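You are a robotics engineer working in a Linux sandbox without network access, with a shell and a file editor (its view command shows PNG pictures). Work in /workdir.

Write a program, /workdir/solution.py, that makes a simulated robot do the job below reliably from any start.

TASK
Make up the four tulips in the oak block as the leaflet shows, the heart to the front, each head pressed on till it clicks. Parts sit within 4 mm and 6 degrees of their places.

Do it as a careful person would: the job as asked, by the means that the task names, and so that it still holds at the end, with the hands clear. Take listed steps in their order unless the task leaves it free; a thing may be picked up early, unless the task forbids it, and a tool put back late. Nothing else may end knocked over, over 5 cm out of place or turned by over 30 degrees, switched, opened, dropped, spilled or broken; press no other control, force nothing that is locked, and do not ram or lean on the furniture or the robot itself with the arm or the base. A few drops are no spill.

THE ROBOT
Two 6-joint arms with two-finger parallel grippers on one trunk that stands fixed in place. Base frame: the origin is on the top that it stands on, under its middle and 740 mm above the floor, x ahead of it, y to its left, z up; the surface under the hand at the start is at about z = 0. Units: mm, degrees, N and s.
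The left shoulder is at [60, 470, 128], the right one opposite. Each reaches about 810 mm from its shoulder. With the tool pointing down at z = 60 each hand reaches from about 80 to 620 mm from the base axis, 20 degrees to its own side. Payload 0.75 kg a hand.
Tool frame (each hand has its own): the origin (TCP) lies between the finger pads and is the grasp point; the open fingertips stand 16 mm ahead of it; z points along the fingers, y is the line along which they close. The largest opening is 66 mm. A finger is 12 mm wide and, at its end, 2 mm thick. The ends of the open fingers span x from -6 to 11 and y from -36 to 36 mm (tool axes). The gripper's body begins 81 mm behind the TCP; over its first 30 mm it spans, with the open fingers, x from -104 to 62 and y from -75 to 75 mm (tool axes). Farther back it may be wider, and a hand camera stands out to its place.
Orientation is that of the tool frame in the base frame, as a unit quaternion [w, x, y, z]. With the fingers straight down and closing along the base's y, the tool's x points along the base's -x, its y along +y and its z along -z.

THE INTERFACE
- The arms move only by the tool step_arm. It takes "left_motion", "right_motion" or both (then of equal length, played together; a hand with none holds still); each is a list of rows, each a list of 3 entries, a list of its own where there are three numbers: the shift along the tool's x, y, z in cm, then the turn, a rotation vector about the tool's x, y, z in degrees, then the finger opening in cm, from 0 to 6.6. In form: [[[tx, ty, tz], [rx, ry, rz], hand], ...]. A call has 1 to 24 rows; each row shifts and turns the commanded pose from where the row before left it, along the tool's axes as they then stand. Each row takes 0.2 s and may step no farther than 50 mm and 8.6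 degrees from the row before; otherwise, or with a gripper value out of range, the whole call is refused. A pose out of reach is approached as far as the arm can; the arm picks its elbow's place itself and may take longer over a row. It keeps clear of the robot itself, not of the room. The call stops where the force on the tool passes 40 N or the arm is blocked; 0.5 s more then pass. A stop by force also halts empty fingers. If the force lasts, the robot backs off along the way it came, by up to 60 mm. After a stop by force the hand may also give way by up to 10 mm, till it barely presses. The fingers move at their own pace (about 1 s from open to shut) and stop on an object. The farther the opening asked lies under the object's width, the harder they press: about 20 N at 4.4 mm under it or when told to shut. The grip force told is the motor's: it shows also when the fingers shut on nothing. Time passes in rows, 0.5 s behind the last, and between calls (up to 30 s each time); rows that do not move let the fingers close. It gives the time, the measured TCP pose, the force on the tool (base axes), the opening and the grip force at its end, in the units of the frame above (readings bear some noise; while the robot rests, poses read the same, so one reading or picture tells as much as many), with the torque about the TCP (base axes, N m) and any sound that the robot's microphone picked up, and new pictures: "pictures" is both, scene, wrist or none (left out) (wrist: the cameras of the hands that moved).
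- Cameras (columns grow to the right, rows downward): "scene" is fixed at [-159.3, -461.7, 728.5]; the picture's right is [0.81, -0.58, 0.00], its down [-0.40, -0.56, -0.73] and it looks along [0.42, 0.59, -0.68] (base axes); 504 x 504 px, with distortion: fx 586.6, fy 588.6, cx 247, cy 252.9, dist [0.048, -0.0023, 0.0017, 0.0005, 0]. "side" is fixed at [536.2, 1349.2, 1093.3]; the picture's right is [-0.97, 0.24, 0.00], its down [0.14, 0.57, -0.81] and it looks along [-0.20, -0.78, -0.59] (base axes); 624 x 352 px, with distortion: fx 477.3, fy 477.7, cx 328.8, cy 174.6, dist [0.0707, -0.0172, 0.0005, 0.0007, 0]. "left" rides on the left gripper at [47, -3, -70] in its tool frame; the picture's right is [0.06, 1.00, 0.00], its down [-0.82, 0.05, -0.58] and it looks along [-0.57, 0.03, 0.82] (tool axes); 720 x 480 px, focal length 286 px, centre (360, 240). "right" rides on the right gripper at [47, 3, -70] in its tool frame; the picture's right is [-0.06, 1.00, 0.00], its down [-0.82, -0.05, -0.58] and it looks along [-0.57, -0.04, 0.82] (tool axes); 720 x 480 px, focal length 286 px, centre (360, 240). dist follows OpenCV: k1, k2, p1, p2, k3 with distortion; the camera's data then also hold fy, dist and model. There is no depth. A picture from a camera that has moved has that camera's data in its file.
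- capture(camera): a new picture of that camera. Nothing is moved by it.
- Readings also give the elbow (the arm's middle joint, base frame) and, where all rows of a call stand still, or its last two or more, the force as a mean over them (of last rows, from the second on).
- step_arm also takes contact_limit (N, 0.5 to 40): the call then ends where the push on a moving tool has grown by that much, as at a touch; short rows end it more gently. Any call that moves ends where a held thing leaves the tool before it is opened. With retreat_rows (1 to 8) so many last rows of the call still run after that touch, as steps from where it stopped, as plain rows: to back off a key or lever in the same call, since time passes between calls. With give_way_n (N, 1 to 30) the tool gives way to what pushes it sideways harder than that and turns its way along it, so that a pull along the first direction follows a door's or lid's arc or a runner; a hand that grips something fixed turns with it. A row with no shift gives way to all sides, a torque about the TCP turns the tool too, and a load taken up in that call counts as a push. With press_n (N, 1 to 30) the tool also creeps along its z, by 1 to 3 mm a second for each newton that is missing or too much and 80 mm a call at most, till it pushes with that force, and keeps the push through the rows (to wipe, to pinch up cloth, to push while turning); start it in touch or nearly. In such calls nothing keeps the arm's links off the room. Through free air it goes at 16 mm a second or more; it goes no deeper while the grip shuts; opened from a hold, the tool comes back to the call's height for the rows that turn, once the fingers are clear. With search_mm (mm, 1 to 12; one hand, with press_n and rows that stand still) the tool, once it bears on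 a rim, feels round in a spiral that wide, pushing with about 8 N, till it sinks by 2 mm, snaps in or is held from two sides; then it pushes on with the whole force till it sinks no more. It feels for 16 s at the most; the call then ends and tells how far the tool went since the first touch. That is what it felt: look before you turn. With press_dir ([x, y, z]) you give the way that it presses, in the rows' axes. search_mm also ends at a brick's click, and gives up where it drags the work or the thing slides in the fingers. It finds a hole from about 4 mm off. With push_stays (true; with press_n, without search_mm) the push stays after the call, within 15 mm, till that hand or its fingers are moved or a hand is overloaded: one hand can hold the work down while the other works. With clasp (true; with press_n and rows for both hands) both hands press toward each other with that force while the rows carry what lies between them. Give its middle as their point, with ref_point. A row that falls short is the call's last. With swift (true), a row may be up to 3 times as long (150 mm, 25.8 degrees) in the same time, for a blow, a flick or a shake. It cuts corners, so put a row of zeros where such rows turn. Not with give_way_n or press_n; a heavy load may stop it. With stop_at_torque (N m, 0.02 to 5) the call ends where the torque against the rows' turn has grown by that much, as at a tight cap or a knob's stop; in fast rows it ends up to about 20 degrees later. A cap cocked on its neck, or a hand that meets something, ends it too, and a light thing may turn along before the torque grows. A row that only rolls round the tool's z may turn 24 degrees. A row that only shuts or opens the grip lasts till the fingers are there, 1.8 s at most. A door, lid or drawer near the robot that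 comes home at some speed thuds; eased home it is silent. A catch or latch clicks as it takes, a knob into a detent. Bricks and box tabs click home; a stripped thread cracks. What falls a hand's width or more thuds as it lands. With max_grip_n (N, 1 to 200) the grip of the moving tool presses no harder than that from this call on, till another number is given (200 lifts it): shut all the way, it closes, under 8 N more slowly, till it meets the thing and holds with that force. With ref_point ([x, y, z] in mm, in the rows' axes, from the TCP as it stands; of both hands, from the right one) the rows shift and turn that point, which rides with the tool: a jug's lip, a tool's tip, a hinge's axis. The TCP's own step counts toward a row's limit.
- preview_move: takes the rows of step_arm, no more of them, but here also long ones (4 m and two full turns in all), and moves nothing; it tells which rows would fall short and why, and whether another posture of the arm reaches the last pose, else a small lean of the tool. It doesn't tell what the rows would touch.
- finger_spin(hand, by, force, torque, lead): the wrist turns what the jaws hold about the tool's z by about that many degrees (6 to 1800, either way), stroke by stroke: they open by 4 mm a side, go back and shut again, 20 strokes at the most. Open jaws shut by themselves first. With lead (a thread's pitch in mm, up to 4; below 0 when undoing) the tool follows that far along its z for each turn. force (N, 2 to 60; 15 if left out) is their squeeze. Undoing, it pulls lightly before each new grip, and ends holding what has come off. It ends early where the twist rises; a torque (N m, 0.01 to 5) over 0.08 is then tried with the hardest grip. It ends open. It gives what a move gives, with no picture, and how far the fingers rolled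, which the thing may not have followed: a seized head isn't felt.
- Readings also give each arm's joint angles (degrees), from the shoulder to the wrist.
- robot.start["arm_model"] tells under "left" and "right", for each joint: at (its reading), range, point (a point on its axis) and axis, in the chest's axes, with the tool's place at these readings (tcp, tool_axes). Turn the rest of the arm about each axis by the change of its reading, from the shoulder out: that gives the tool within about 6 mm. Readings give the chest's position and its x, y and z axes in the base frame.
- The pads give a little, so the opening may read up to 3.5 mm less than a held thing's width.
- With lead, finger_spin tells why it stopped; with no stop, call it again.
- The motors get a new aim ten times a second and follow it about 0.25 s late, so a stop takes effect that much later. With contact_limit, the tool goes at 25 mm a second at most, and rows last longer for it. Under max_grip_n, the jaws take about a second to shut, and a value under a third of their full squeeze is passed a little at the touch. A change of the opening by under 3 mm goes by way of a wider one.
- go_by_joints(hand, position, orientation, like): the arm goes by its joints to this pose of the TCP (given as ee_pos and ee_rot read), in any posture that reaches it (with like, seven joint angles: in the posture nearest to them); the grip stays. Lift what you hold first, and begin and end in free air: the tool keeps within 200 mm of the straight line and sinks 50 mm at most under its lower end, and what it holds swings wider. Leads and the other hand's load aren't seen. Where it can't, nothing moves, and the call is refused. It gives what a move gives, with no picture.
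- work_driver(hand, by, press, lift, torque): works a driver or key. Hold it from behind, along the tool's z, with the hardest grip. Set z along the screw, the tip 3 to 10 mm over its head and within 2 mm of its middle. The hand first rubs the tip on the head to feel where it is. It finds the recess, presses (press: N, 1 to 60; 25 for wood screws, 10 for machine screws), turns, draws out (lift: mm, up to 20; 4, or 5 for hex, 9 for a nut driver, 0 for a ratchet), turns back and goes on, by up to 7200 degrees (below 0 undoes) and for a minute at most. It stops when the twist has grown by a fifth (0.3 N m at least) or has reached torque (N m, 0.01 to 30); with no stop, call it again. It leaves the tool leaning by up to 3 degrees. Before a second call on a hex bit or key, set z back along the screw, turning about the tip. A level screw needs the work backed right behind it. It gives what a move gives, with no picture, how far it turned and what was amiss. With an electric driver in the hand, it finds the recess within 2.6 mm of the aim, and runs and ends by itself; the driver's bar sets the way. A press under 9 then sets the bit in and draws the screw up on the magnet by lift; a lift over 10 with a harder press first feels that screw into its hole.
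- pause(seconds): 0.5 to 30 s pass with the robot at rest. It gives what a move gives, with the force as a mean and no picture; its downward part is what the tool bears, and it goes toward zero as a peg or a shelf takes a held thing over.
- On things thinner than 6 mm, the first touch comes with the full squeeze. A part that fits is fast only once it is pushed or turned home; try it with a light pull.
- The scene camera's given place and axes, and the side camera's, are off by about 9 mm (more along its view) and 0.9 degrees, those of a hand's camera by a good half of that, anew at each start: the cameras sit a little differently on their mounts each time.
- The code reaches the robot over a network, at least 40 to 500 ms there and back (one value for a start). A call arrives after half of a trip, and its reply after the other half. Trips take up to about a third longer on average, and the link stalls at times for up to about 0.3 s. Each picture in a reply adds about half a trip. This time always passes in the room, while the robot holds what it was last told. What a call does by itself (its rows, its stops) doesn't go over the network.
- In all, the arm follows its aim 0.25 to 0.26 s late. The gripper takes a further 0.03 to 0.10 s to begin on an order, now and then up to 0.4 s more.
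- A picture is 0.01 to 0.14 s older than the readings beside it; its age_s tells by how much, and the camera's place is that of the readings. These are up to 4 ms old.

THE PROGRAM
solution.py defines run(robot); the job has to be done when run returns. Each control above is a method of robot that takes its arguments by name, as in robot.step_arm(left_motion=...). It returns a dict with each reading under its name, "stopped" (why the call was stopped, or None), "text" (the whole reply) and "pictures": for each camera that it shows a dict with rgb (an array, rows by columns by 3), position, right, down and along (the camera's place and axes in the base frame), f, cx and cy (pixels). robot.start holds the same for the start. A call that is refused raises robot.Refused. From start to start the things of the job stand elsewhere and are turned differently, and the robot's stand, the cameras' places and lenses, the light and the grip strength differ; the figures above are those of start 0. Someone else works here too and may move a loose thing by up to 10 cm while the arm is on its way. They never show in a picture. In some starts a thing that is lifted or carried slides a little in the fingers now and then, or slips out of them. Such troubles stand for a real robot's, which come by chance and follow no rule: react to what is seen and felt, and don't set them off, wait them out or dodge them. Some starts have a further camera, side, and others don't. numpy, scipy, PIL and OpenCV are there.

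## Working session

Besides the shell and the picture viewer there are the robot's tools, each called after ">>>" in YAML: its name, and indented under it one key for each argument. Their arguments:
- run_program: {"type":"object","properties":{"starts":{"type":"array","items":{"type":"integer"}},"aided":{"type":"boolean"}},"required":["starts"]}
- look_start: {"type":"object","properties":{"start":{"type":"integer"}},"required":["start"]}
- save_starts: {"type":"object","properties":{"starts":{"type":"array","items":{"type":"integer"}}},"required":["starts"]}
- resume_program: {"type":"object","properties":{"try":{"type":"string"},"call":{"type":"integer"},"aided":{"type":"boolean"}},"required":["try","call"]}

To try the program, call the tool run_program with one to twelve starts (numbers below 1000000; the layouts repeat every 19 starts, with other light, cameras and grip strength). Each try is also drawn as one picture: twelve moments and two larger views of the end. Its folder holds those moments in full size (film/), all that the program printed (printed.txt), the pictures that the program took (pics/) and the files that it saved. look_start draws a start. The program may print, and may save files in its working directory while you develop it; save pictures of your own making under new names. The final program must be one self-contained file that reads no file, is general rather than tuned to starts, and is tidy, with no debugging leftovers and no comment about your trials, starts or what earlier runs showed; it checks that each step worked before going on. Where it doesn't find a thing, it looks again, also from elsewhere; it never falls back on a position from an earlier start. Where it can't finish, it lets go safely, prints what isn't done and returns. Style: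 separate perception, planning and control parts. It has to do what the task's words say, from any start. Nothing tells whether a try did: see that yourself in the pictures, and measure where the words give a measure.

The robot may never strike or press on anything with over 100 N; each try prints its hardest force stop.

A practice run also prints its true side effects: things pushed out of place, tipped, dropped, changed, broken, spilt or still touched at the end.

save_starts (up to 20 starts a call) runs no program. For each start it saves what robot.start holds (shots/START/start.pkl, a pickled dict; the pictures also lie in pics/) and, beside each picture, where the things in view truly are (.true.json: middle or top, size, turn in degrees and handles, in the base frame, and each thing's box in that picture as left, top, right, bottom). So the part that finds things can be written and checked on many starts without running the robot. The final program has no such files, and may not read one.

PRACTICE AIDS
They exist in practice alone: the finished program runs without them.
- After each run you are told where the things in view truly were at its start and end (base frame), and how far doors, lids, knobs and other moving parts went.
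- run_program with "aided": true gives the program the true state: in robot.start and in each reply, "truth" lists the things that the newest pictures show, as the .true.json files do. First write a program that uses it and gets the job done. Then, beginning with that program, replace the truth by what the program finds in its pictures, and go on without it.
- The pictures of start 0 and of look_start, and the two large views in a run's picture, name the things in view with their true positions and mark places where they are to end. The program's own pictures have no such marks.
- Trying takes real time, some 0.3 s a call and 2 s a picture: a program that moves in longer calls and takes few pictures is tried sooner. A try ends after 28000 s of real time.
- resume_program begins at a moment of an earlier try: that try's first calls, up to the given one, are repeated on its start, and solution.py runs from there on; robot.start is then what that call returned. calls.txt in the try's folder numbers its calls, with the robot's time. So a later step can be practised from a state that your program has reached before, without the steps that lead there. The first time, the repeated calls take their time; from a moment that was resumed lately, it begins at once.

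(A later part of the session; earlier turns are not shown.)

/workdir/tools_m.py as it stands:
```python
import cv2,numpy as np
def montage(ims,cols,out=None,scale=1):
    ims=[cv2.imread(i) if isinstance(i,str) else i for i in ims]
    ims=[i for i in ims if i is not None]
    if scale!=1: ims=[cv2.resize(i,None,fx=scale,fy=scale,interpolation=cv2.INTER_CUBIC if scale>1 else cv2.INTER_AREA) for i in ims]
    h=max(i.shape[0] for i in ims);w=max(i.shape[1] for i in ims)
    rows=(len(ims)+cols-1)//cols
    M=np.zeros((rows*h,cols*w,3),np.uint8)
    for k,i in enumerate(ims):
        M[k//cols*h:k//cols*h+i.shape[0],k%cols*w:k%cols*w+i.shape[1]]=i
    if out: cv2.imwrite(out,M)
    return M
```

```bash
cd /workdir; cat w/dev.py tmp/lib.py tmp/t27.py tmp/t18.py
```

```text
import os, pickle, time, traceback
np.set_printoptions(precision=2, suppress=True, linewidth=170)
LOG = []
class Spy:
    def __init__(s, robot):
        s.robot, s.start, s.Refused, s.n = robot, robot.start, robot.Refused, 0
        s.keep(robot.start, 'start', {})
    def keep(s, r, name, kw):
        d = dict(r); d['pictures'] = {k: {a: b for a, b in p.items() if a != 'rgb'} for k, p in r.get('pictures', {}).items()}
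        d.update(n=s.n, call=name, kw={k: v for k, v in kw.items() if not k.endswith('motion')}, wall=time.time(), cpu=time.process_time())
        for p in r.get('pictures', {}).values(): p['n'] = s.n
        LOG.append(d); Spy.last = r
        for t in r.get('truth') or []: TRUTH.setdefault(t['name'], []).append((s.n, t))
    def __getattr__(s, name):
        def call(**kw):
            r = getattr(s.robot, name)(**kw); s.n += 1; s.keep(r, name, kw); return r
        return call
TRUTH = {}
NOTES = []
def _short(v):
    if isinstance(v, np.ndarray) and v.shape == (4, 4): return 'T%s z%s x%s' % (v[:3, 3].round(1), v[:3, 2].round(2), v[:3, 0].round(2))
    if isinstance(v, float): return '%.2f' % v
    if isinstance(v, (list, tuple)): return '[' + ', '.join(map(_short, v)) + ']'
    return str(v)
def note(*a):
    n = LOG[-1]['n'] if LOG else -1
    NOTES.append((n,) + a)
    with open('notes.txt', 'a') as f: f.write('%d t%.0f %s\n' % (n, next((r['time_s'] for r in LOG[::-1] if 'time_s' in r), 0), ' '.join(map(_short, a))))
def savelog():
    pickle.dump(dict(log=LOG, notes=NOTES), open('log.pkl', 'wb'))
def start_number(): return int(os.getcwd().split('start')[-1].split('_')[0])
class _P(pickle.Pickler):
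    def persistent_id(s, o):
        if isinstance(o, Spy): return '@robot'
        if isinstance(o, type) and globals().get(o.__name__) is o and o.__module__ == __name__: return o.__name__
def checkpoint(job, name):
    n = LOG[-1]['n']; note('CHECKPOINT', name)
    with open('ck_%d.pkl' % n, 'wb') as f: _P(f).dump(job)
def restore(robot, run, n):
    class U(pickle.Unpickler):
        def persistent_load(s, k): return robot if k == '@robot' else globals()[k]
    robot.n = n; LOG[-1]['n'] = n
    job = U(open('/workdir/runs/%s/ck_%d.pkl' % (run, n), 'rb')).load()
    note('calibrate', [], [a.model.errors.copy() for a in job.rig.arms], job.table.block)
    NOTES.append((n, 'models', [a.model.__dict__ for a in job.rig.arms]))
    return job
def tell(*names):
    for name in names:
        L = TRUTH.get(name)
        for n, t in (L or []):
            if n == L[-1][0]: note('truth', n, name, t.get('centre'), 'yaw', t.get('yaw'), 'tilt', t.get('tilt'), t.get('foot_top_z'))
def tell_leaf(hole):
    for t in Spy.last.get('truth') or []:
        if t['name'] == 'tulip leaf' and length(np.array(t['centre'][:2]) - hole[:2, 3]) < 22: note('truth leaf', t['centre'], 'dir', wrap(t['yaw'] + 90), 'tilt', t['tilt'])
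def go_on(job):
    steps = list(job.steps())
    for k, (name, step, *arguments) in list(enumerate(steps))[job.done:]:
        try: job.persist(step, *arguments); job.done = k + 1; checkpoint(job, name)
        except Trouble as trouble: print('Stopped', name, trouble); break
    job.clear_hands()
STEM_NAMES = ['short stem', 'longest stem', 'long stem', 'shortest stem']
_main = globals().get('experiment') or run
def run(robot):
    try: _main(Spy(robot))
    except Exception:
        note('CRASH', traceback.format_exc()); print(traceback.format_exc()[-600:])
    finally:
        note('end cpu', time.process_time(), 'wall', time.time() - LOG[0]['wall']); savelog()
import sys,glob,pickle,json,time,os
sys.path.insert(0,'/workdir')
from tools_m import montage
for _f in sorted(glob.glob('/workdir/w/s[0-9]*.py')): exec(compile(open(_f).read(),_f,'exec'))
np.set_printoptions(precision=2, suppress=True, linewidth=170)
def truth(r,name):
    for t in r.get('truth',[]):
        if t['name']==name: return t
def draw(view,fits=(),pts=(),scale=1,flip=False):
    im=cv2.resize(view.rgb[...,::-1].copy(),None,fx=scale,fy=scale,interpolation=cv2.INTER_CUBIC)
    def dot(p,c,r=1): cv2.circle(im,tuple(np.round(np.clip((p+.5)*scale-.5,-9e3,9e3)).astype(int)),r,c,-1)
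    for f in fits:
        if f is None: continue
        for m in f.marks:
            if m.view is view:
                for p in m.pixels: dot(p,(255,0,255))
    for P in pts:
        for p in view.project(np.atleast_2d(P)): dot(p,(255,255,0))
    return im[::-1,::-1].copy() if flip else im
class Run:
    def __init__(s,d):
        s.d=sorted(glob.glob(f'/workdir/runs/{d}*'),key=len)[0] if not d.startswith('/') else d; D=pickle.load(open(s.d+'/log.pkl','rb')); s.log=[dict(pictures={},n=i) for i in range(D['log'][0]['n'])]+D['log']; s.notes=D['notes']
        ms=[n for n in s.notes if n[1]=='models']
        if ms:
            s.models={}
            for d in ms[0][2]: m=ArmModel.__new__(ArmModel); m.__dict__.update(d); s.models[m.side]=m
        else: s.models={k:ArmModel(k,s.log[0]) for k in('left','right')}
        s.files={}
        for k in s.models:
            fs=sorted(glob.glob(s.d+f'/pics/*_{k}.png'),key=lambda f:int(os.path.basename(f).split('_')[0])); ns=[r['n'] for r in s.log if k in r['pictures']]
            s.files.update({(n,k):f for n,f in zip(ns[::-1],fs[::-1])})
        c=[n for n in s.notes if n[1]=='calibrate']
        if c: s.models['left'].errors,s.models['right'].errors=c[-1][3]; s.ncal=c[-1][0]; s.block=c[-1][4]
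    def view(s,n,side=None):
        r=s.log[n]; side=side or [k for k in r['pictures'] if k in s.models][0]
        r=dict(r); r['pictures']={side:dict(r['pictures'][side],rgb=cv2.imread(s.files[n,side])[...,::-1].copy())}
        o=s.models['left' if side=='right' else 'right']; T=o.tool(o.true_joints(o.joints_in(r)))
        v=View(s.models[side],r,[place(T,x) for x in hand_solids(r[o.side+'_gripper_width'])]); v.n=n; v.truth=r.get('truth'); return v
    def shots(s,a=1,b=10**9): return [(r['n'],k) for r in s.log if a<=r['n']<=b for k in r['pictures'] if k in s.models]
    def true(s,name,n=None):
        for r in s.log[:None if n is None else n+1][::-1]:
            t=truth(r,name)
            if t: return t
def note(*a): pass
def zoom(v,c,mm,pts=(),marks=(),size=400):
    q=v.project(c); k=size/2/(mm*v.scale(c)); h=size/2
    im=cv2.warpAffine(v.rgb[...,::-1].copy(),np.array([[-k,0,h+q[0]*k],[0,-k,h+q[1]*k]]),(size,size),flags=cv2.INTER_CUBIC)
    for P in pts:
        for u in v.project(np.atleast_2d(P)): cv2.circle(im,tuple(np.round(np.clip(h-(u-q)*k,-9e3,9e3)).astype(int)),1,(255,0,255),-1)
    for m in marks:
        if m.view is v:
            for u in m.pixels: cv2.circle(im,tuple(np.round(h-(u-q)*k).astype(int)),1,(255,255,0),-1)
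    return im
def outl(v,T,solids): return place(T,outline(v,T,solids)[0])
def plot(series,title='',size=(260,215)):
    W,H=size; im=np.full((H,W,3),255,np.uint8); xs=np.concatenate([s[0] for s in series]); ys=np.concatenate([s[1] for s in series])
    x0,x1,y0,y1=xs.min(),xs.max()+1e-6,ys.min(),ys.max()+1e-6
    f=lambda x,y:(int(8+(x-x0)/(x1-x0)*(W-16)),int(H-18-(y-y0)/(y1-y0)*(H-42)))
    cv2.line(im,f(0,y0),f(0,y1),(200,200,200)); cv2.line(im,f(x0,0),f(x1,0),(200,200,200))
    for (x,y),c in zip(series,((200,0,0),(0,0,220),(0,150,0))):
        P=[f(a,b) for a,b in zip(x,y)]
        for a,b in zip(P,P[1:]): cv2.line(im,a,b,c)
        for a in P: cv2.circle(im,a,2,c,-1)
    cv2.putText(im,title,(4,13),0,.42,(0,0,0)); cv2.putText(im,'x %.2f..%.2f y %.2f..%.2f'%(x0,x1,y0,y1),(4,H-4),0,.42,(0,0,0)); cv2.rectangle(im,(0,0),(W-1,H-1),(0,0,0))
    return im
def load_job(run,n):
    class U(pickle.Unpickler):
        def persistent_load(s,k): return None if k=='@robot' else globals()[k]
    return U(open('/workdir/runs/%s/ck_%d.pkl'%(run,n),'rb')).load()
# block planner offline, with the truth of the saved starts
exec(open('tmp/lib.py').read())
class Fake: pass
def true_job(st):
    f=Fake(); f.start=pickle.load(open(f'shots/{st}/start.pkl','rb')); job=Job(f); T=job.table; T.scene.drop('unseen'); th={}
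    for g in glob.glob(f'shots/{st}/pics/*.true.json'):
        j=json.load(open(g)); j=j if isinstance(j,list) else j.get('things',j)
        for t in j: th[t['name'],round(t['centre'][0]/5),round(t['centre'][1]/5)]=t
    by=lambda n:[t for k,t in th.items() if k[0]==n]
    b=by('oak block')[0]; T.put_block(flat_frame(*b['centre'][:2],b['yaw']))
    for s,nm in zip(T.stems,('short','longest','long','shortest')):
        for t in by(nm+' stem'): T.put(s,frame(turn_onto(Z,heading(t['yaw']+90)),t['centre'])@frame(origin=-Z*s.size/2))
    for t in by('stem rest'):
        rest=flat_frame(*t['centre'][:2],t['yaw']+90); T.scene.put_box('rest',rest,(45,75,6))
        for side in(1,-1): T.scene.put_box(f"rail {side}", rest @ frame(origin=X * REST_RAILS * side), (4.5, 75, REST_TOP), rim=True)
    for t in by('peg board'): T.scene.put_box('board',flat_frame(*t['centre'][:2],t['yaw']+90),(*BOARD_HALF,BOARD_TOP),rim=True)
    for h in T.heads:
        for t in by(h.colour+' tulip head'): T.put(h,frame(origin=(*t['centre'][:2],10)))
    for l,t in zip(T.leaves,by('tulip leaf')):
        if t['centre'][2]>45: T.put(l,flat_frame(*t['centre'][:2],t['yaw']+90,10)@frame(origin=-X*11.5))
    for t in by('leaflet')[:1]:
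        lf=flat_frame(*t['centre'][:2],t['yaw']+90)@frame(origin=-X*96.5)
        T.scene.put_box("leaflet", lf @ frame(turn(Y * LEAFLET_LEAN)) @ frame(origin=(70, 0, LEAFLET_HEIGHT / 2)), (73, LEAFLET_HALF + 5, LEAFLET_HEIGHT / 2 + 5), rim=True)
    return job
if __name__=='__main__':
  for st in range(19):
    job=true_job(st); rig=job.rig; T=job.table; t0=time.time()
    P=BlockPlanner([rig.space(a,0.0,ignore=['block'],other=NO_BALLS) for a in rig.arms],rig.scene.obstacles(['block','table']),T.block)
    try: way=P.search()
    except Trouble as e: print(st,e,time.time()-t0); continue
    G=[(h,[c for c,_ in g]) for h,g in itertools.groupby(way,key=lambda s:s[1])]
    print(st,T.block[:2,3],round(bearing(T.block[:3,0])),'gap %.0f'%P.gap(P.first),'->',P.pose(way[-1][0])[:2,3],'goal',way[-1][0]==P.goal,'gap %.0f min %.0f'%(P.gap(way[-1][0]),min(P.gap(c) for c,_ in way)),[(tuple(h),len(c),sorted({p for x in c for p in P.pitches(x,h)})) for h,c in G],'%.1fs'%(time.time()-t0))
exec(open('tmp/lib.py').read())
ims=[]
for a in sys.argv[1:]:
    d,n=a.split(':'); R=Run(d); n=int(n)
    for k in R.log[n]['pictures']:
        if k not in R.models: continue
        v=R.view(n,k); im=v.rgb[...,::-1].copy()
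        if os.environ.get('HAND'):
          for s in v.others:
            cv2.polylines(im,[cv2.convexHull(np.clip(v.project(s),-3000,3000).astype(np.int32))],True,(0,255,255),1)
        ims.append(im[::-1,::-1])
montage(ims,int(os.environ.get('C',3)),'tmp/a.png',float(os.environ.get('S',.9)))
```

```bash
cd /workdir; cat w/s1_camera.py
```

```text
# =============================================================================================
# Perception: pictures, outlines and calibration
# =============================================================================================

# Points of a thing, the pixels where they were seen, and the direction in which each is telling.
Marks = namedtuple("Marks", "view points pixels normals")
Fit = namedtuple("Fit", "pose marks support")


class View:
    """One picture of a hand's camera, with the joint angles that it was taken at."""

    def __init__(self, model, reply, others=()):
        picture = reply["pictures"][model.side]
        self.model = model
        self.joints = model.joints_in(reply)
        self.opening = reply[model.side + "_gripper_width"]
        self.focal = picture["f"]
        self.centre = np.array([picture["cx"], picture["cy"]]) - 0.5
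        self.rgb = np.asarray(picture["rgb"])
        self.others = others
        self._colour = None
        self.update()

    def update(self):
        """Takes the camera's pose from the arm's present calibration."""
        self.tool = self.model.tool(self.model.true_joints(self.joints))
        self.camera = self.tool @ self.model.mount
        self._open = None

    def align(self, point, pixel):
        """Turns the camera's pose so that the point shows at this pixel."""
        self.camera = frame(turn_onto(self.rays(pixel), point - self.eye) @ self.camera[:3, :3], self.eye)

    @property
    def eye(self):
        return self.camera[:3, 3]

    @property
    def colour(self):
        if self._colour is None:
            self._colour = cv2.GaussianBlur(self.rgb.astype(np.float32), (0, 0), 0.7)
        return self._colour

    def project(self, points):
        local = (np.asarray(points, float) - self.eye) @ self.camera[:3, :3]
        return local[..., :2] / np.maximum(local[..., 2:], 1.0) * self.focal + self.centre

    def rays(self, pixels):
        flat = (np.asarray(pixels, float) - self.centre) / self.focal
        return unit(np.concatenate([flat, np.ones_like(flat[..., :1])], -1)) @ self.camera[:3, :3].T

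    def on_level(self, pixels, height):
        rays = self.rays(pixels)
        return self.eye + rays * (height - self.eye[2]) / np.minimum(rays[..., 2:], -1e-3)

    def scale(self, point):
        """Pixels to the millimetre at a point."""
        return self.focal / max((point - self.eye) @ self.camera[:3, 2], 1.0)

    def sample(self, image, pixels):
        """The image's values at the pixels, interpolated."""
        where = [pixels[..., 1], pixels[..., 0]]
        if image.ndim == 2:
            return map_coordinates(image, where, order=1, mode="nearest")
        return np.stack([map_coordinates(image[..., k], where, order=1, mode="nearest") for k in range(3)], -1)

    def cover(self, solids):
        """The mask of the pixels that these convex solids hide."""
        mask = np.zeros(self.rgb.shape[:2], np.uint8)
        for solid in solids:
            if ((solid - self.eye) @ self.camera[:3, 2]).max() > 5.0:
                pixels = np.clip(self.project(solid), -5000, 5000).astype(np.int32)
                cv2.fillConvexPoly(mask, cv2.convexHull(pixels), 1)
        return mask

    @property
    def open(self):
        """The mask of the pixels that no finger hides."""
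        if self._open is None:
            fingers = [place(self.tool, solid) for solid in hand_solids(self.opening)[:4]]
            hidden = cv2.dilate(self.cover(fingers + list(self.others)), np.ones((5, 5), np.uint8))
            self._open = np.pad(hidden[3:-3, 3:-3] == 0, 3)
        return self._open

    def pick(self, image, pixels):
        """The image's values at the nearest pixels; the rim's values stand for what lies beyond."""
        columns = np.clip(np.rint(pixels[..., 0]), 0, image.shape[1] - 1).astype(int)
        rows = np.clip(np.rint(pixels[..., 1]), 0, image.shape[0] - 1).astype(int)
        return image[rows, columns]

    def shows(self, points):
        return self.pick(self.open, self.project(points))


def greenness(colour):
    """About 0.1 to 0.5 on the green parts, and below zero on wood, petals and paper."""
    red, green, blue = np.moveaxis(colour, -1, 0)
    return (green - np.maximum(0.9 * red, 1.15 * blue)) / (green + 20.0) - np.clip((red - 170.0) / 600.0, 0, 1)


def find_edges(view, pose, points, outward, reach, gate=None):
    """Looks for the outline near points of a thing, along the given directions in the picture.

    gate(inside, outside) weighs a step by the colours on its two sides.
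    """
    pixels = view.project(place(pose, points))
    offsets = np.arange(-reach - 2.5, reach + 2.6, 0.5)
    line = pixels[:, None] + offsets[None, :, None] * outward[:, None]
    across = (outward[:, ::-1] * (1, -1))[:, None]
    colours = sum(view.sample(view.colour, line + across * k) for k in (-1, 0, 1)) / 3
    steps = length(colours[:, 5:-3] - colours[:, 3:-5])
    scores = steps / (colours[:, 4:-4].mean(-1) + 40.0)
    if gate is not None:
        scores = scores * gate(colours[:, :-8], colours[:, 8:])
    peaks = (steps[:, 1:-1] >= steps[:, :-2]) & (steps[:, 1:-1] >= steps[:, 2:])
    scores = scores[:, 1:-1] * peaks
    best = (scores / (1.0 + (offsets[5:-5] / (reach + 1.0)) ** 2)).argmax(1)
    rows = np.arange(len(points))
    before, top, after = (steps[rows, best + k] for k in range(3))
    found = offsets[best + 5] + 0.25 * np.clip((before - after) / (before - 2 * top + after - 1e-6), -2, 2)
    good = scores[rows, best] > 0.025
    return Marks(view, points[good], (pixels + found[:, None] * outward)[good], outward[good])


def line_normals(view, pose, points, directions):
    """Unit normals, in the picture, of lines through points of a thing."""
    tangents = unit(view.project(place(pose, points + directions)) - view.project(place(pose, points)))
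    return tangents[:, ::-1] * (1, -1)


def point_marks(view, points, pixels):
    count = len(points)
    return Marks(view, np.repeat(points, 2, 0), np.repeat(pixels, 2, 0), np.tile(np.eye(2), (count, 1)))


def mark_errors(marks, pose):
    return ((marks.view.project(place(pose, marks.points)) - marks.pixels) * marks.normals).sum(1)


def fit_pose(pose, observe, spread, reaches, pivot=None):
    """Moves a thing's pose until its outline lies on the edges in the pictures.

    observe(pose, reach) returns the marks and how many were looked for. spread tells how far the
    pose may be off, as turns and shifts in the axes of the pivot.
    """
    pivot = pose if pivot is None else pivot
    rest, change = inverse(pivot) @ pose, np.zeros(6)
    for reach in reaches:
        marks, sought = observe(pivot @ screw(change) @ rest, reach)
        if not sum(len(m.points) for m in marks):
            return Fit(pose, [], 0.0)

        def misfit(values):
            moved = pivot @ screw(values) @ rest
            return np.concatenate([mark_errors(m, moved) for m in marks]) / max(0.5, reach / 5)

        change, _ = solve(misfit, change, spread, rounds=2)
    pose = pivot @ screw(change) @ rest
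    kept = [(m, np.abs(mark_errors(m, pose)) < 1.2) for m in marks]
    marks = [Marks(m.view, m.points[k], m.pixels[k], m.normals[k]) for m, k in kept]
    return Fit(pose, marks, sum(len(m.points) for m in marks) / max(sought, 1))


def finger_marks(opening):
    """Points on the fingers' outline, and its direction at each, in the tool frame."""
    points, directions = [], []
    for (a, b), count in zip(FINGER_EDGES, (12, 4, 16)):
        for side in (1, -1):
            points.append((np.linspace(a, b, count) + Y * opening / 2) * (1, side, 1))
            directions.append(np.tile(unit(b - a) * (1, side, 1), (count, 1)))
    return np.vstack(points), np.vstack(directions)


def find_fingers(views):
    """Fits the fingers' outline in the pictures of one camera; that ties it to its own hand."""
    shifts = box_corners(np.arange(-12, 12.1, 0.8), np.arange(-12, 12.1, 0.8), np.arange(-18, 18.1, 1.5))
    scores = np.zeros(len(shifts))
    for view in views:
        points, directions = (part[::3] for part in finger_marks(view.opening))
        normals = line_normals(view, view.tool, points, directions)
        grey = np.log(cv2.GaussianBlur(view.colour.mean(-1), (0, 0), 1.3) + 20.0)
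        slopes = np.dstack([cv2.Sobel(grey, cv2.CV_32F, 1, 0), cv2.Sobel(grey, cv2.CV_32F, 0, 1)])
        pixels = view.project(place(view.tool, points) + (shifts @ view.camera[:3, :3].T)[:, None])
        scores += np.sqrt(np.abs((view.pick(slopes, pixels) * normals).sum(-1))).sum(1)

    def refine(view):
        points, directions = finger_marks(view.opening)

        def observe(pose, reach):
            return [find_edges(view, pose, points, line_normals(view, pose, points, directions), reach)], len(points)

        guess = shifted(view.tool, view.camera[:3, :3] @ shifts[scores.argmax()])
        return fit_pose(guess, observe, [0.4] * 3 + [1.5] * 3, (4, 2), view.camera)

    return sorted(map(refine, views), key=lambda fit: -fit.support)[:(len(views) + 1) // 2]


def blobs(mask, least):
    """The middles and the OpenCV statistics of a mask's blobs."""
    _, _, stats, middles = cv2.connectedComponentsWithStats(mask.astype(np.uint8))
    keep = np.flatnonzero(stats[1:, cv2.CC_STAT_AREA] >= least) + 1
    return middles[keep], stats[keep]


def hole_pixels(view):
    """Small dark spots on wood."""
    red = view.colour[..., 0]
    around = cv2.morphologyEx(view.colour, cv2.MORPH_CLOSE, np.ones((25, 25), np.uint8))
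    wood = (around[..., 0] > around[..., 2] * 1.08) & (around[..., 0] >= around[..., 1] - 3)
    middles, stats = blobs((red < around[..., 0] * 0.7) & wood & view.open, 3)
    return middles[stats[:, 2:4].max(1) < 28]


def heart_pixels(view):
    red, green, blue = np.moveaxis(view.colour + 8.0, -1, 0)
    return blobs(((red - green - 1.5 * (green - blue)) / red > 0.22) & view.open, 12)[0]


def block_spots(view):
    """Finds the heart and three or four holes; returns the block's rough pose and these marks."""
    holes, best = hole_pixels(view), None
    on_top = view.on_level(holes, BLOCK_TOP)[:, :2]
    for heart in heart_pixels(view):
        middle = view.on_level(heart, BLOCK_TOP)[:2]
        near = np.flatnonzero(length(on_top - middle) < 115)
        for (a, b), first in itertools.product(itertools.permutations(near, 2), range(3)):
            if abs(length(on_top[a] - on_top[b]) - 54) > 16:
                continue
            model = np.c_[np.array([HEART, HOLES[first], HOLES[first + 1]])[:, :2], np.ones(3)]
            mapping = np.linalg.solve(model, [middle, on_top[a], on_top[b]])
            stretch = np.abs(np.log(np.linalg.svd(mapping[:2], compute_uv=False) + 1e-9)).max()
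            if stretch > 0.33 or np.linalg.det(mapping[:2]) < 0:
                continue
            gaps = length((np.c_[HOLES[:, :2], np.ones(4)] @ mapping)[:, None] - on_top[near])
            matched = gaps.min(1) < 7
            score = matched.sum() - stretch - gaps.min(1)[matched].sum() / 15
            if matched.sum() >= 3 and (best is None or score > best[0]):
                marks = point_marks(view, np.vstack([HEART, HOLES[matched]]),
                                    np.vstack([heart, holes[near[gaps.argmin(1)[matched]]]]))
                best = score, flat_frame(*mapping[2], bearing(mapping[0])), marks
    return best and best[1:]


def block_edges(view, pose, reach):
    """Marks on the rim of the block's top."""
    points, directions = rim_of(rectangle(*BLOCK_HALF, BLOCK_TOP), 5.0)
    seen = view.shows(place(pose, points))
    points, directions = points[seen], directions[seen]
    return find_edges(view, pose, points, line_normals(view, pose, points, directions), reach), len(points)


def find_block(view):
    """The block's pose as this one picture has it, found without a guess; None if it isn't seen."""
    found = block_spots(view)
    if found is None:
        return None
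    pose, spots = found
    spread = [4.0] * 3 + [12.0] * 3
    pose = fit_pose(pose, lambda _, reach: ([spots], 1), spread, (20, 5), view.camera).pose

    def observe(pose, reach):
        edges, sought = block_edges(view, pose, reach)
        return [spots, edges], sought + len(spots.points)

    fit = fit_pose(pose, observe, spread, (9, 5, 2), view.camera)
    upright = angle_between(fit.pose[:3, 2], Z) < 12 and abs(fit.pose[2, 3]) < 45
    return fit if upright and fit.support > 0.65 and len(fit.marks[0].points) >= 6 else None


def refit_block(views, guess):
    """Fits the rim of a block that stands on the table near this pose."""

    def observe(pose, reach):
        found = [block_edges(view, pose, reach) for view in views]
        return [marks for marks, _ in found], sum(count for _, count in found)

    return fit_pose(levelled(guess), observe, [0.01, 0.01, 2.0, 4.0, 4.0, 0.5], (14, 7, 4))


def levelled(pose):
    return flat_frame(pose[0, 3], pose[1, 3], bearing(pose[:3, 0]))


def calibrate(models, finger_fits, block_fits, block):
    """Fits the arms' errors and the block's pose to all marks; returns that pose and the misfits."""
    sights = []
    for fit, on_block in [(fit, False) for fit in finger_fits] + [(fit, True) for fit in block_fits]:
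        marks = Marks(fit.marks[0].view, *(np.concatenate(part) for part in list(zip(*fit.marks))[1:]))
        # Play in the joints moves the whole picture a little; that shared part weighs less.
        play = np.diag([0.1] * 3 + [0.5] * 3) * (1.0 if on_block else 0.4)
        camera, errors = marks.view.camera, mark_errors(marks, fit.pose)
        shared = np.array([mark_errors(marks, camera @ screw(step) @ inverse(camera) @ fit.pose) - errors
                           for step in play]).T
        directions, sizes, _ = np.linalg.svd(shared, full_matrices=False)
        noise = 0.08 * math.sqrt(len(errors))
        sights.append((marks, on_block, (directions / np.hypot(sizes, noise)).T))
    size = len(ArmModel.ERROR_SPREAD)

    def block_at(values):
        return block @ flat_frame(*values[-3:])

    def misfit(values):
        for k, model in enumerate(models):
            model.errors = values[k * size:(k + 1) * size].copy()
        errors = []
        for marks, on_block, weights in sights:
            marks.view.update()
            errors.append(weights @ mark_errors(marks, block_at(values) if on_block else marks.view.tool))
        return np.concatenate(errors)

    spread = np.r_[np.tile(ArmModel.ERROR_SPREAD, len(models)), 100.0, 100.0, 30.0]
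    values = np.r_[np.concatenate([model.errors for model in models]), 0.0, 0.0, 0.0]
    values, _ = solve(misfit, values, spread, robust=False, rounds=2)
    values, errors = solve(misfit, values, spread, rounds=1)
    return block_at(values), length(errors.reshape(-1, 6))
```

```bash
cd /workdir; head -c 29000 w/s2_parts.py
```

```text
# =============================================================================================
# Perception: the loose parts
# =============================================================================================

def outline(view, pose, solids, spacing=3.0):
    """Points on the outline that convex solids have together in a picture, and its outward normals."""
    points, pixels, normals, owners, hulls = [], [], [], [], []
    for k, solid in enumerate(solids):
        corners = view.project(place(pose, solid))
        order = cv2.convexHull(corners.astype(np.float32), returnPoints=False).ravel()
        order = np.r_[order, order[0]]
        sides = np.diff(corners[order], axis=0)
        outward = unit(sides[:, ::-1] * (1, -1))
        walked = np.r_[0.0, np.cumsum(length(sides))]
        stops = np.linspace(0.0, walked[-1], int(min(walked[-1] / spacing, 150)) + 4)[:-1] + 0.01
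        side = np.minimum(np.searchsorted(walked, stops) - 1, len(sides) - 1)
        share = ((stops - walked[side]) / (length(sides[side]) + 1e-9))[:, None]
        points.append(solid[order[side]] * (1 - share) + solid[order[side + 1]] * share)
        pixels.append(corners[order[side]] + sides[side] * share)
        normals.append(outward[side])
        owners.append(np.full(len(stops), k))
        hulls.append((outward, (outward * corners[order[:-1]]).sum(1)))
    points, pixels, normals, owners = map(np.concatenate, (points, pixels, normals, owners))
    free = view.pick(view.open, pixels) & ((place(pose, points) - view.eye) @ view.camera[:3, 2] > 20)
    for k, (outward, limits) in enumerate(hulls):
        free &= (owners == k) | (((pixels + 0.8 * normals) @ outward.T - limits).max(1) > 0)
    return points[free], normals[free]


def green_edge(inside, outside):
    """Weighs the steps from a green part to something else."""
    return np.clip(greenness(inside) / 0.04, 0, 1) * np.clip((0.08 - greenness(outside)) / 0.06, 0, 1)


def is_green(colour):
    return greenness(colour) > 0.03


def paleness(colour):
    """0 on wood and coloured things, rising to 1 on white ones."""
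    brightest = colour.max(-1)
    return np.clip((colour.min(-1) / (brightest + 1.0) - 0.62) / 0.25, 0, 1) * np.clip((brightest - 70.0) / 40.0, 0, 1)


def petal_likeness(name, colour):
    """How much pixel values look like petals of this colour, from 0 to 1. Glints count a little."""
    red, green, blue = np.moveaxis(colour + 6.0, -1, 0)
    reddish = (green < 0.48 * red) & (blue < 0.52 * red) & (blue > 0.72 * green)
    pinkish = (blue - green > 0.02 * red) & (green < 0.93 * red) & (red > 60) & ~reddish
    yellowish = (blue < 0.45 * green + np.maximum(green - 215.0, 0.0) * 1.5) & (green > 0.66 * red) & (green < 1.03 * red)
    if name == "white":
        return paleness(colour) * ~pinkish
    own = {"red": reddish + 0.4 * pinkish, "pink": pinkish + 0.4 * reddish, "yellow": yellowish}[name]
    return np.maximum(own, 0.5 * paleness(colour) * (red > 230))


def green_mask(view):
    """The pixels of green parts, without their glints and bores."""
    mask = cv2.morphologyEx(is_green(view.colour).astype(np.uint8), cv2.MORPH_CLOSE, np.ones((2, 2), np.uint8))
    _, labels, stats, _ = cv2.connectedComponentsWithStats(1 - mask, connectivity=4)
    return (mask > 0) | (stats[:, cv2.CC_STAT_AREA] < 150)[labels]


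class Silhouettes:
    """Several pictures' green masks, as maps of the distance to their outlines."""

    def __init__(self, views):
        self.views, self.maps = views, []
        for view in views:
            mask = green_mask(view)
            outside, inside = (cv2.distanceTransform(some.astype(np.uint8), cv2.DIST_L2, 5)
                               for some in (~mask, mask | ~view.open))
            self.maps.append(np.where(view.open, np.where(mask, 0.5 - inside, outside - 0.5), np.nan))

    def excess(self, centres, radii):
        """For each picture, how far balls stand out of the mask; nan where they are hidden."""
        for view, distances in zip(self.views, self.maps):
            depths = (centres - view.eye) @ view.camera[:3, 2]
            yield view.pick(distances, view.project(centres)) * np.where(depths > 20, depths, np.nan) / view.focal + radii

    def costs(self, poses, probes):
        """How badly a part at each of these poses would fill the masks; about 0.4 if it is there."""
        centres = np.einsum("nij,kj->nki", poses[:, :3, :3], probes[:, :3]) + poses[:, None, :3, 3]
        costs = [np.where(np.isnan(excess), 1.3, np.clip(excess, 0, 4) + 0.4 * np.clip(-excess, 0, 5))
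                 for excess in self.excess(centres, probes[:, 3])]
        return np.mean(costs, (0, 2))

    def seeds(self, radius, heights, region, count):
        """Places in a region where a ball of this radius fits into the masks."""
        points = []
        for view, distances in zip(self.views, self.maps):
            inside = np.nan_to_num(-distances).astype(np.float32)
            ridge = (inside >= cv2.dilate(inside, np.ones((5, 5), np.uint8)) - 0.3) & (inside > 0.4 * radius)
            pixels = np.argwhere(ridge)[:, ::-1]
            pixels = pixels[region(view.on_level(pixels, 15.0))]
            pixels = pixels[::max(1, len(pixels) // 600)]
            points += [view.on_level(pixels, height) for height in heights]
        points = np.vstack(points)
        poses = np.tile(np.eye(4), (len(points), 1, 1))
        poses[:, :3, 3] = points
        costs = self.costs(poses, balls((0, 0, 0), radius))
        return points[spread_out(points, costs, 0.6 * radius, count, 2.5)]

    def improve(self, pose, probes, spread, pivot=None):
        """A random search round a pose; returns the best pose and its cost."""
        random = np.random.default_rng(0)
        pivot = shifted(pose, pose[:3, :3] @ probes[0, :3]) if pivot is None else pivot
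        spread = np.array(spread, float)
        changes = np.zeros((1, 6))
        for shrink in (1.0, 0.6, 0.35, 0.2, 0.1):
            changes = np.vstack([changes, changes[random.integers(len(changes), size=700)]
                                 + random.normal(size=(700, 6)) * spread * shrink])
            poses = pivot @ screws(changes) @ inverse(pivot) @ pose
            costs = self.costs(poses, probes) + 0.01 * ((changes / spread) ** 2).sum(1)
            order = np.argsort(costs)
            changes = changes[order[:10]]
        return poses[order[0]], costs[order[0]]


def screws(sixes):
    poses = np.tile(np.eye(4), (len(sixes), 1, 1))
    poses[:, :3, :3] = Rotation.from_rotvec(sixes[:, :3], degrees=True).as_matrix()
    poses[:, :3, 3] = sixes[:, 3:]
    return poses


def spread_out(points, costs, spacing, count, limit):
    """The numbers of the cheapest points that lie apart from each other."""
    order, chosen = np.argsort(costs), []
    order = order[costs[order] < limit]
    while len(order) and len(chosen) < count:
        chosen.append(order[0])
        order = order[length(points[order] - points[order[0]]) > spacing]
    return np.array(chosen, int)


def attitudes(tilts, spacing, spins):
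    """Axes that lean by each of these tilts to all sides, with each of these spins."""
    return np.array([turn(np.cross(Z, heading(side)) * tilt) @ turn(Z * spin) for tilt in tilts for spin in spins
                     for side in np.linspace(0, 360, int(360 * math.sin(math.radians(tilt)) / spacing) + 2)[1:]])


def fit_part(views, part, pose, spread, reaches=(5, 3, 2), pivot=None):
    """Fits a part's outline to the edges in the pictures."""

    def petal_edge(inside, outside):
        return np.maximum(green_edge(inside, outside), np.clip(4 * (petal_likeness(part.colour, inside) - petal_likeness(part.colour, outside)), 0, 1))

    def observe(pose, reach):
        marks, sought = [], 0
        for view in views:
            points, normals = outline(view, pose, part.solids)
            sought += len(points)
            if len(points) and part.colour == "green":
                marks.append(find_edges(view, pose, points, normals, reach, green_edge))
            elif len(points):
                # Petals are uneven, so their marks count for less than the socket's.
                some = find_edges(view, pose, points, normals, reach + 1.5 * view.scale(pose[:3, 3]), petal_edge)
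                weights = np.where(length(some.points[:, :2]) < SOCKET_RADIUS + 0.1, 1.0, 0.4 / view.scale(pose[:3, 3]))
                marks.append(some._replace(normals=some.normals * weights[:, None]))
        return marks, sought

    return fit_pose(pose, observe, spread, reaches, pivot)


def around(spot, radius):
    """A test for points that lie within this distance of a spot on the table."""
    return lambda points: length(points[:, :2] - np.asarray(spot)[:2]) < radius


def find_leaves(views, region, count):
    """Looks for leaves that stand or lie in a region; returns the good fits, the best first."""
    leaf, silhouettes = Leaf(0), Silhouettes(views)
    collar = frame(origin=Z * COLLAR_HEIGHT / 2)
    seeds = silhouettes.seeds(COLLAR_RADIUS, np.arange(5.0, 34.0, 2.0), region, 25 * count)
    standing, lying = attitudes([0], 9, range(0, 360, 10)), attitudes(range(60, 111, 10), 9, range(0, 360, 24))
    signature = leaf.probes[[0, -1, -5, -6], :3]
    guesses = []
    for seed, axes in itertools.product(seeds, (standing, lying)):
        poses = np.tile(frame(origin=seed), (len(axes), 1, 1))
        poses[:, :3, :3] = axes
        poses = poses @ inverse(collar)
        for probes, keep in ((leaf.probes[-6:-4], 250), (leaf.probes, 8)):
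            costs = silhouettes.costs(poses, probes)
            order = np.argsort(costs)[:keep]
            poses, costs = poses[order], costs[order]
        guesses += zip(poses, costs)

    def distinct(guesses, spacing, most):
        keys = np.array([place(pose, signature).ravel() for pose, _ in guesses])
        return [guesses[k][0] for k in spread_out(keys, np.array([cost for _, cost in guesses]), spacing, most, 2.6)]

    def is_new(pose):
        spine = np.vstack([Z * 9, BLADE_SECTIONS[2::2, 1]])
        return all(np.sort(length(place(pose, spine)[:, None] - place(fit.pose, spine)).min(1))[1] > 7 for fit in found)

    found = []
    for _ in range(count + 2):
        tried = distinct(guesses, 14.0, 8)
        rough = [silhouettes.improve(pose, leaf.probes, [5, 5, 14, 2, 2, 2], pose @ collar) for pose in tried]
        rough = [(pose, cost) for pose, cost in rough if is_new(pose) and place(pose, leaf.bulk[:, :3])[:, 2].min() > -7]
        fits = [fit_part(views, leaf, pose, [3, 3, 6, 2, 2, 2], pivot=pose @ collar) for pose in distinct(rough, 6.0, 4)]
        for fit in sorted(fits, key=lambda fit: -fit.support):
            if fit.support > 0.55 and sum(len(marks.points) > 12 for marks in fit.marks) >= 2 and is_new(fit.pose):
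                found.append(fit)
        guesses = [(pose, cost) for pose, cost in guesses if is_new(pose) and not any(pose is other for other in tried)]
        if len(found) >= count:
            break
    return sorted(found, key=lambda fit: -fit.support)[:count]


def find_head(views, head, region):
    """Looks for a head that stands or lies in a region; returns its fit or None."""
    images = [np.where(view.open, petal_likeness(head.colour, view.colour), np.nan) for view in views]
    grid = box_corners(np.arange(0.0, 700.0, 4.0), np.arange(-600.0, 600.0, 4.0), (17.0, 28.0, 39.0))
    grid, scores, middle = grid[region(grid)], 0.0, frame(origin=head.probes[2, :3])
    circle = np.array([heading(angle)[:2] for angle in range(0, 360, 36)])
    for view, image in zip(views, images):
        pixels, scales = view.project(grid)[:, None], view.focal / length(grid - view.eye)[:, None, None]
        inner, outer = (np.nan_to_num(view.pick(image, pixels + scales * ring), nan=0.3).mean(1)
                        for ring in (np.vstack([circle * 13, circle[::2] * 6]), circle * 31))
        scores = scores + (inner - outer) / len(views)

    def contrast(pose):
        """How much more like petals the pictures are just inside the head's outline than outside."""
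        steps = [np.zeros(20)]
        for view, image in zip(views, images):
            points, normals = outline(view, pose, head.solids, 8.0)
            pixels, band = view.project(place(pose, points)), 3.5 * view.scale(pose[:3, 3]) * normals
            green = is_green(view.pick(view.colour, pixels - band))
            steps.append(np.where(points[:, 2] < SOCKET_HEIGHT - 1.1, 2.0 * green,
                                  view.pick(image, pixels - band) - view.pick(image, pixels + band)))
        return np.nanmean(np.concatenate(steps))

    fits = []
    for seed in grid[spread_out(grid, -scores, 25.0, 2, -0.15)]:
        lying = max((frame(axes, seed) @ inverse(middle) for axes in attitudes((80, 95), 15, [0])), key=contrast)
        for pose in (frame(origin=seed) @ inverse(middle), lying):
            fits.append(fit_part(views, head, pose, [3, 3, 0.01, 3, 3, 3], (8, 5, 3, 2), pose @ middle))
    fits = [fit._replace(support=contrast(fit.pose)) for fit in fits]
    return max((fit for fit in fits if fit.support > 0.15), key=lambda fit: fit.support, default=None)


def trace_stem(view, pose):
    """Where the green begins and ends along a line's z axis, and how white it is beyond each end."""
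    stations = np.arange(-260.0, 260.0, 0.5)
    points = place(pose, stations[:, None] * Z)
    colours, seen = view.sample(view.colour, view.project(points)), view.shows(points)
    green = cv2.medianBlur((is_green(colours) & seen).astype(np.uint8)[None], 9)[0]
    green = cv2.morphologyEx(green[None], cv2.MORPH_CLOSE, np.ones((1, 41), np.uint8))[0]
    middle = len(stations) // 2
    first, last = middle - np.argmin(green[middle::-1]), middle + np.argmin(green[middle:])
    if first < 20 or last > len(stations) - 20 or not (seen[first - 12:first].all() and seen[last:last + 12].all()):
        return None
    whiteness = [colours[k + 2:k + 9, 2].mean() for k in (first - 10, last)]
    return stations[first], stations[last], whiteness


def find_stems(views, stems):
    """The poses of those of these stems that lie in the pictures."""
    found, silhouettes = {}, Silhouettes(views)
    for view in views:
        _, labels, stats, _ = cv2.connectedComponentsWithStats((green_mask(view) & view.open).astype(np.uint8))
        for label in np.flatnonzero(stats[1:, 2:4].max(1) > 50) + 1:
            points = view.on_level(np.argwhere(labels == label)[:, ::-1], 14.0)
            middle = points.mean(0)
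            _, sizes, (direction, _, _) = np.linalg.svd(points - middle, full_matrices=False)
            size = np.ptp(points @ direction)
            if not 90 < size < 260 or sizes[1] > 0.07 * sizes[0] or any(
                    length(place(inverse(fit.pose), middle)[:2]) < 15 for fit in found.values()):
                continue
            piece, line = Stem(0.8 * size), frame(turn_onto(Z, direction), middle)
            back = frame(origin=-Z * piece.shoulder / 2)
            heights = np.arange(3.0, 50.0, 2.0)
            guesses = np.array([frame(line[:3, :3], view.on_level(view.project(middle), z)) @ back for z in heights])
            guess = guesses[(silhouettes.costs(guesses, piece.probes) - 0.3 * np.isin(heights, (3, 21))).argmin()]
            guess, _ = silhouettes.improve(guess, piece.probes, [1, 1, 0.01, 1, 1, 0.01], guess @ inverse(back))
            line = fit_part(views, piece, guess, [0.3, 0.3, 0.01, 0.4, 0.4, 0.01], pivot=guess @ inverse(back)).pose @ inverse(back)
            traces = [trace for trace in (trace_stem(other, line) for other in views) if trace]
            if not traces:
                continue
            first, last, (white_first, white_last) = (np.median(some, 0) for some in zip(*traces))
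            stem = min(stems, key=lambda stem: abs(stem.shoulder - (last - first)))
            if abs(stem.shoulder - (last - first)) < 8 and abs(white_first - white_last) > 12:
                pose = line @ frame(turn(X * (0 if white_last > white_first else 180)), Z * (first + last) / 2)
                pose = pose @ frame(origin=-Z * stem.shoulder / 2)
                fit = fit_part(views, stem, pose, [0.1, 0.1, 0.01, 0.3, 0.3, 2], (3, 2))
                if fit.support > 0.5:
                    found[stem] = fit
    return found


def rim_contrast(views, images, corners, poses, band):
    """For a polygon at each of these poses, how much higher the images are just inside its rim than outside."""
    points, directions = rim_of(corners, 28.0)
    inward = np.cross(unit(np.cross(corners[1] - corners[0], corners[2] - corners[1])), directions)
    inner, outer = (np.einsum("nij,kj->nki", poses[:, :3, :3], points + inward * side) + poses[:, None, :3, 3]
                    for side in (band, -band))
    total, count = 0.0, 1.0
    for view, image in zip(views, images):
        image = np.where(view.open, image, np.nan)
        contrast = view.pick(image, view.project(inner)) - view.pick(image, view.project(outer))
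        total, count = total + np.clip(np.nan_to_num(contrast), -1, 1), count + np.isfinite(contrast)
    return (total / count).mean(1)


def find_leaflet(views):
    """The pose of the leaflet's foot, or None."""
    sheet = rectangle(LEAFLET_HEIGHT / 2, LEAFLET_HALF) + X * LEAFLET_HEIGHT / 2
    sheet = place(frame(turn(Y * (LEAFLET_LEAN - 90.0))), sheet)
    images = [paleness(view.colour) for view in views]
    guess, spans = flat_frame(490, 80, 0), (12.0, 100.0, 220.0)
    for band in (12.0, 5.0, 2.0):
        steps = np.array([band / 4.5, band, band])
        grid = box_corners(*(np.arange(-span, span + 0.1, step) for span, step in zip(spans, steps)))
        poses = guess @ screws(np.pad(grid, ((0, 0), (2, 1))))
        scores = rim_contrast(views, images, sheet, poses, band)
        guess, spans = poses[scores.argmax()], steps * 1.6
    return guess if scores.max() > 0.04 else None


def find_board(views, feet):
    """The peg board's pose, from the feet of parts of which some stand on its pegs; or None."""
    poses, matches = [], []
    for (a, b), (c, d) in itertools.product(itertools.combinations(feet, 2), itertools.permutations(PEGS, 2)):
        yaw = wrap(bearing(b - a) - bearing(d - c))
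        if abs(length((b - a)[:2]) - length(d - c)) < 4 and abs(yaw) <= 90:
            pose = flat_frame(0, 0, yaw)
            pose[:3, 3] = (a + b) / 2 - place(pose, (c + d) / 2)
            pose[2, 3] = np.clip(np.median(feet[:, 2]) - BOARD_TOP, -3, 3)
            gaps = length((place(pose, PEGS)[:, None] - feet)[..., :2]).min(0)
            poses.append(pose)
            matches.append(np.clip(1.0 - gaps / 8.0, 0, 1).sum())
    if not poses:
        return None
    images = [3.0 * np.log(view.colour[..., 0] + 20.0) for view in views]
    scores = rim_contrast(views, images, rectangle(*BOARD_HALF, BOARD_TOP), np.array(poses), 5.0)
    return poses[(scores + 0.15 * np.array(matches)).argmax()]


# =============================================================================================
# Perception: a part in the hand, and the place that it is to go on
# =============================================================================================

def triangulate(views, pixels):
    """The point that the pictures show at these pixels. Their cameras are then made to agree on it."""
    across = [np.eye(3) - np.outer(ray, ray) for ray in (view.rays(pixel) for view, pixel in zip(views, pixels))]
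    point = np.linalg.solve(sum(across), sum(some @ view.eye for some, view in zip(across, views)))
    point = point - across[0] @ (point - views[0].eye)
    for view, pixel in zip(views[1:], pixels[1:]):
        view.align(point, pixel)
    return point


def hole_pixel(view, guess):
    """The middle of the hole that shows near a point of the block's top, or None."""
    steps = np.arange(-16.0, 16.1, 0.2)
    pixels = view.project(guess + box_corners(steps, steps, [0.0]).reshape(len(steps), len(steps), 3))
    colours = view.sample(view.colour, pixels)
    hidden = cv2.dilate((is_green(colours) | ~view.pick(view.open, pixels)).astype(np.uint8), np.ones((7, 7), np.uint8)) > 0
    wood = cv2.medianBlur(colours.astype(np.uint8), 81)
    shades = np.log((colours + 15.0) / (wood + 15.0)) * ~hidden[..., None]
    dark = np.clip(-shades[..., :2].mean(-1), 0, 0.4)
    spots = (cv2.GaussianBlur(dark, (0, 0), 11) - cv2.GaussianBlur(dark, (0, 0), 32))[22:-22, 22:-22]
    if spots.max() < 0.025:
        return None
    # Light may fall on the hole's wall, so its extent is that of all that differs from the wood.
    offsets = np.dstack(np.indices(dark.shape)) - 22 - np.unravel_index(spots.argmax(), spots.shape)
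    differs = np.where(hidden, 0.4, np.clip(np.abs(shades).max(-1) / spots.max() * 1.2, 0, 1)).astype(np.float32)
    disc = np.clip(4.6 - length(np.dstack(np.meshgrid(steps, steps))), 0, 0.6).astype(np.float32)
    scores = cv2.filter2D(differs, -1, disc) * (length(offsets) < 13)
    pixel = pixels.reshape(-1, 2)[scores.argmax()]
    return pixel if view.shows(view.on_level(pixel, guess[2]) + lathe((0, 3.0))).all() else None


def find_hole(views, guess):
    """A frame at the mouth of a hole, with z up; None unless all pictures show it."""
    pixels = [hole_pixel(view, guess[:3, 3]) for view in views]
    if any(pixel is None for pixel in pixels):
        return None
    return frame(origin=triangulate(views, pixels))


def green_end(view, pose, reach):
    """The pixel where a stem ends that lies below this frame's origin, along its z; or None."""
    stations = np.arange(-reach - 4.0, reach + 4.0, 0.1)
    points = place(pose, stations[:, None] * Z)
    sideways = unit(np.cross(pose[:3, 2], pose[:3, 3] - view.eye))
    colours = sum(view.sample(view.colour, view.project(points + sideways * k)) for k in (-0.8, 0.0, 0.8)) / 3
    green = np.clip(greenness(colours) / 0.06, 0, 1)
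    best = np.argmax(np.cumsum(green - 0.5)[40:-25]) + 40
    if green[best - 40:best].mean() < 0.7 or green[best:best + 25].mean() > 0.4 or not view.shows(points[best - 20:best + 20]).all():
        return None
    # Seen from above, the foot of the pin hides the middle of the stem's end.
    elevation = math.radians(90.0 - angle_between(pose[:3, 2], view.eye - points[best]))
    return view.project(points[best] + pose[:3, 2] * PIN_RADIUS * math.tan(elevation))


def find_shoulder(views, stem):
    """A frame on the line of a standing stem's upper part, about where its pin begins; or None."""
    piece = Stem(50.0)
    pose = stem.pose @ frame(origin=Z * (stem.size - piece.size))
    pivot = pose @ frame(origin=Z * (piece.shoulder - 12.0))
    pose, _ = Silhouettes(views).improve(pose, piece.probes[:-1], [0.7, 0.7, 0.01, 3.5, 3.5, 0.01], pivot)
    fit = fit_sides(views, pose, 5.0, piece.shoulder - 4.0, [1, 1, 0.01, 2, 2, 0.01])
    return fit.pose @ frame(origin=Z * piece.shoulder) if fit.support > 0.35 else None


def find_stem_top(views, stem):
    """A frame at the tip of a standing stem's pin, with z along the stem; or None."""
    shoulder = find_shoulder(views, stem)
    pixels = [None if shoulder is None else green_end(view, shoulder, 6.0) for view in views]
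    if any(pixel is None for pixel in pixels):
        return None
    return frame(shoulder[:3, :3], triangulate(views, pixels)) @ frame(origin=Z * PIN_LENGTH)


def stem_excess(view, stem):
    """How much higher a stem stands in its hole than it should; None if its end isn't seen."""
    shoulder = find_shoulder([view], stem)
    pixel = None if shoulder is None else green_end(view, shoulder @ frame(origin=Z * 12), 19.0)
    if pixel is None:
        return None
    heights = np.arange(-12.0, 36.0, 0.2)
    return heights[length(view.project(place(shoulder, heights[:, None] * Z)) - pixel).argmin()]


def fit_sides(views, pose, low, high, spread, reaches=(6, 3, 2)):
    """Fits the two sides of a stem between two heights."""

    def observe(pose, reach):
        marks, sought = [], 0
        for view in views:
            sideways = unit(np.cross(Z, place(inverse(pose), view.eye)))
            spine = along(Z * low, Z * high, 1.5)
            points = np.vstack([spine + sideways * STEM_RADIUS, spine - sideways * STEM_RADIUS])
            outward = unit(view.project(place(pose, points)) - view.project(place(pose, points * Z)))
            normals = line_normals(view, pose, points, Z)
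            normals *= np.sign((normals * outward).sum(1))[:, None]
            seen = view.shows(place(pose, points))
            sought += seen.sum()
            if seen.any():
                marks.append(find_edges(view, pose, points[seen], normals[seen], reach, green_edge))
        return marks, sought

    return fit_pose(pose, observe, spread, reaches, pose @ frame(origin=Z * (low + high) / 2))


def find_held(views, part, guess, pads, play):
    """Fits a part that sits between the pads, which are at the origin of that frame (tool axes).

    play tells how far it may be from the guess: 1 after a grasp, less where it was seen a moment ago.
    """
    spread = np.array([1.5, 6.0, 8.0 if isinstance(part, Leaf) else 1.5, 3.0, 1.0, 3.0]) * play
    if part.colour == "green":
        guess, _ = Silhouettes(views).improve(guess, part.probes, spread, pads)
    return fit_part(views, part, guess, np.maximum(spread, 1.0), (12, 6, 3, 2), pads)


def find_again(view, part):
    """Fits a part to one close picture, which tells little about how far off it is."""
    middle = place(part.pose, part.probes[0, :3])
    pivot = frame(turn_onto(Z, middle - view.eye), middle)
    guess = part.pose
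    if part.colour == "green":
        guess, _ = Silhouettes([view]).improve(guess, part.probes, [0.3, 0.3, 1, 3, 3, 0.01], pivot)
    return fit_part([view], part, guess, [0.2, 0.2, 1, 3, 3, 0.05], (8, 4, 2), pivot)


def fit_closely(views, part, pose, spread):
    """Fits a part to close pictures, whose cameras are then made to agree on its place."""
    fit = fit_part(views, part, pose, spread, (8, 5))
    for _ in range(2):
        middle = fit.pose @ frame(origin=part.probes[:, :3].mean(0))
        for view in views:
            alone = fit_part([view], part, fit.pose, [0.01, 0.01, 0.01, 1, 1, 1], (4, 2), middle).pose
            view.align(middle[:3, 3], view.project(place(alone, part.probes[:, :3].mean(0))))
        fit = fit_part(views, part, fit.pose, spread, (4, 2, 2), middle)
    return fit


def find_threaded_leaf(views, hole, highest):
    """Fits the leaf that is on the stem in this hole, at whatever height and heading; or None."""
    leaf, silhouettes = Leaf(0), Silhouettes(views)
    grid = box_corners(np.arange(0.0, highest, 4.0), range(0, 360, 8), [0.0])
    guesses = np.array([hole @ flat_frame(0, 0, yaw, height) @ frame(turn(Y * 3)) for height, yaw, _ in grid])
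    costs = silhouettes.costs(guesses, leaf.probes[6:]) + 0.3 * (grid[:, 0] > 0)
    tips = guesses[:, :3, 3] + 30 * guesses[:, :3, 0]
    fits = []
    for guess in guesses[spread_out(tips, costs, 16.0, 3, 4.0)]:
        guess, _ = silhouettes.improve(guess, leaf.probes, [1.5, 1.5, 6, 1.5, 1.5, 1])
        fits.append(fit_part(views, leaf, guess, [2, 2, 8, 2, 2, 1.5], (8, 5, 3)))
    fit = fits and fit_closely(views, leaf, max(fits, key=lambda fit: fit.support).pose, [2, 2, 8, 2, 2, 1.5])
    return fit if fit and fit.support > 0.4 else None
```

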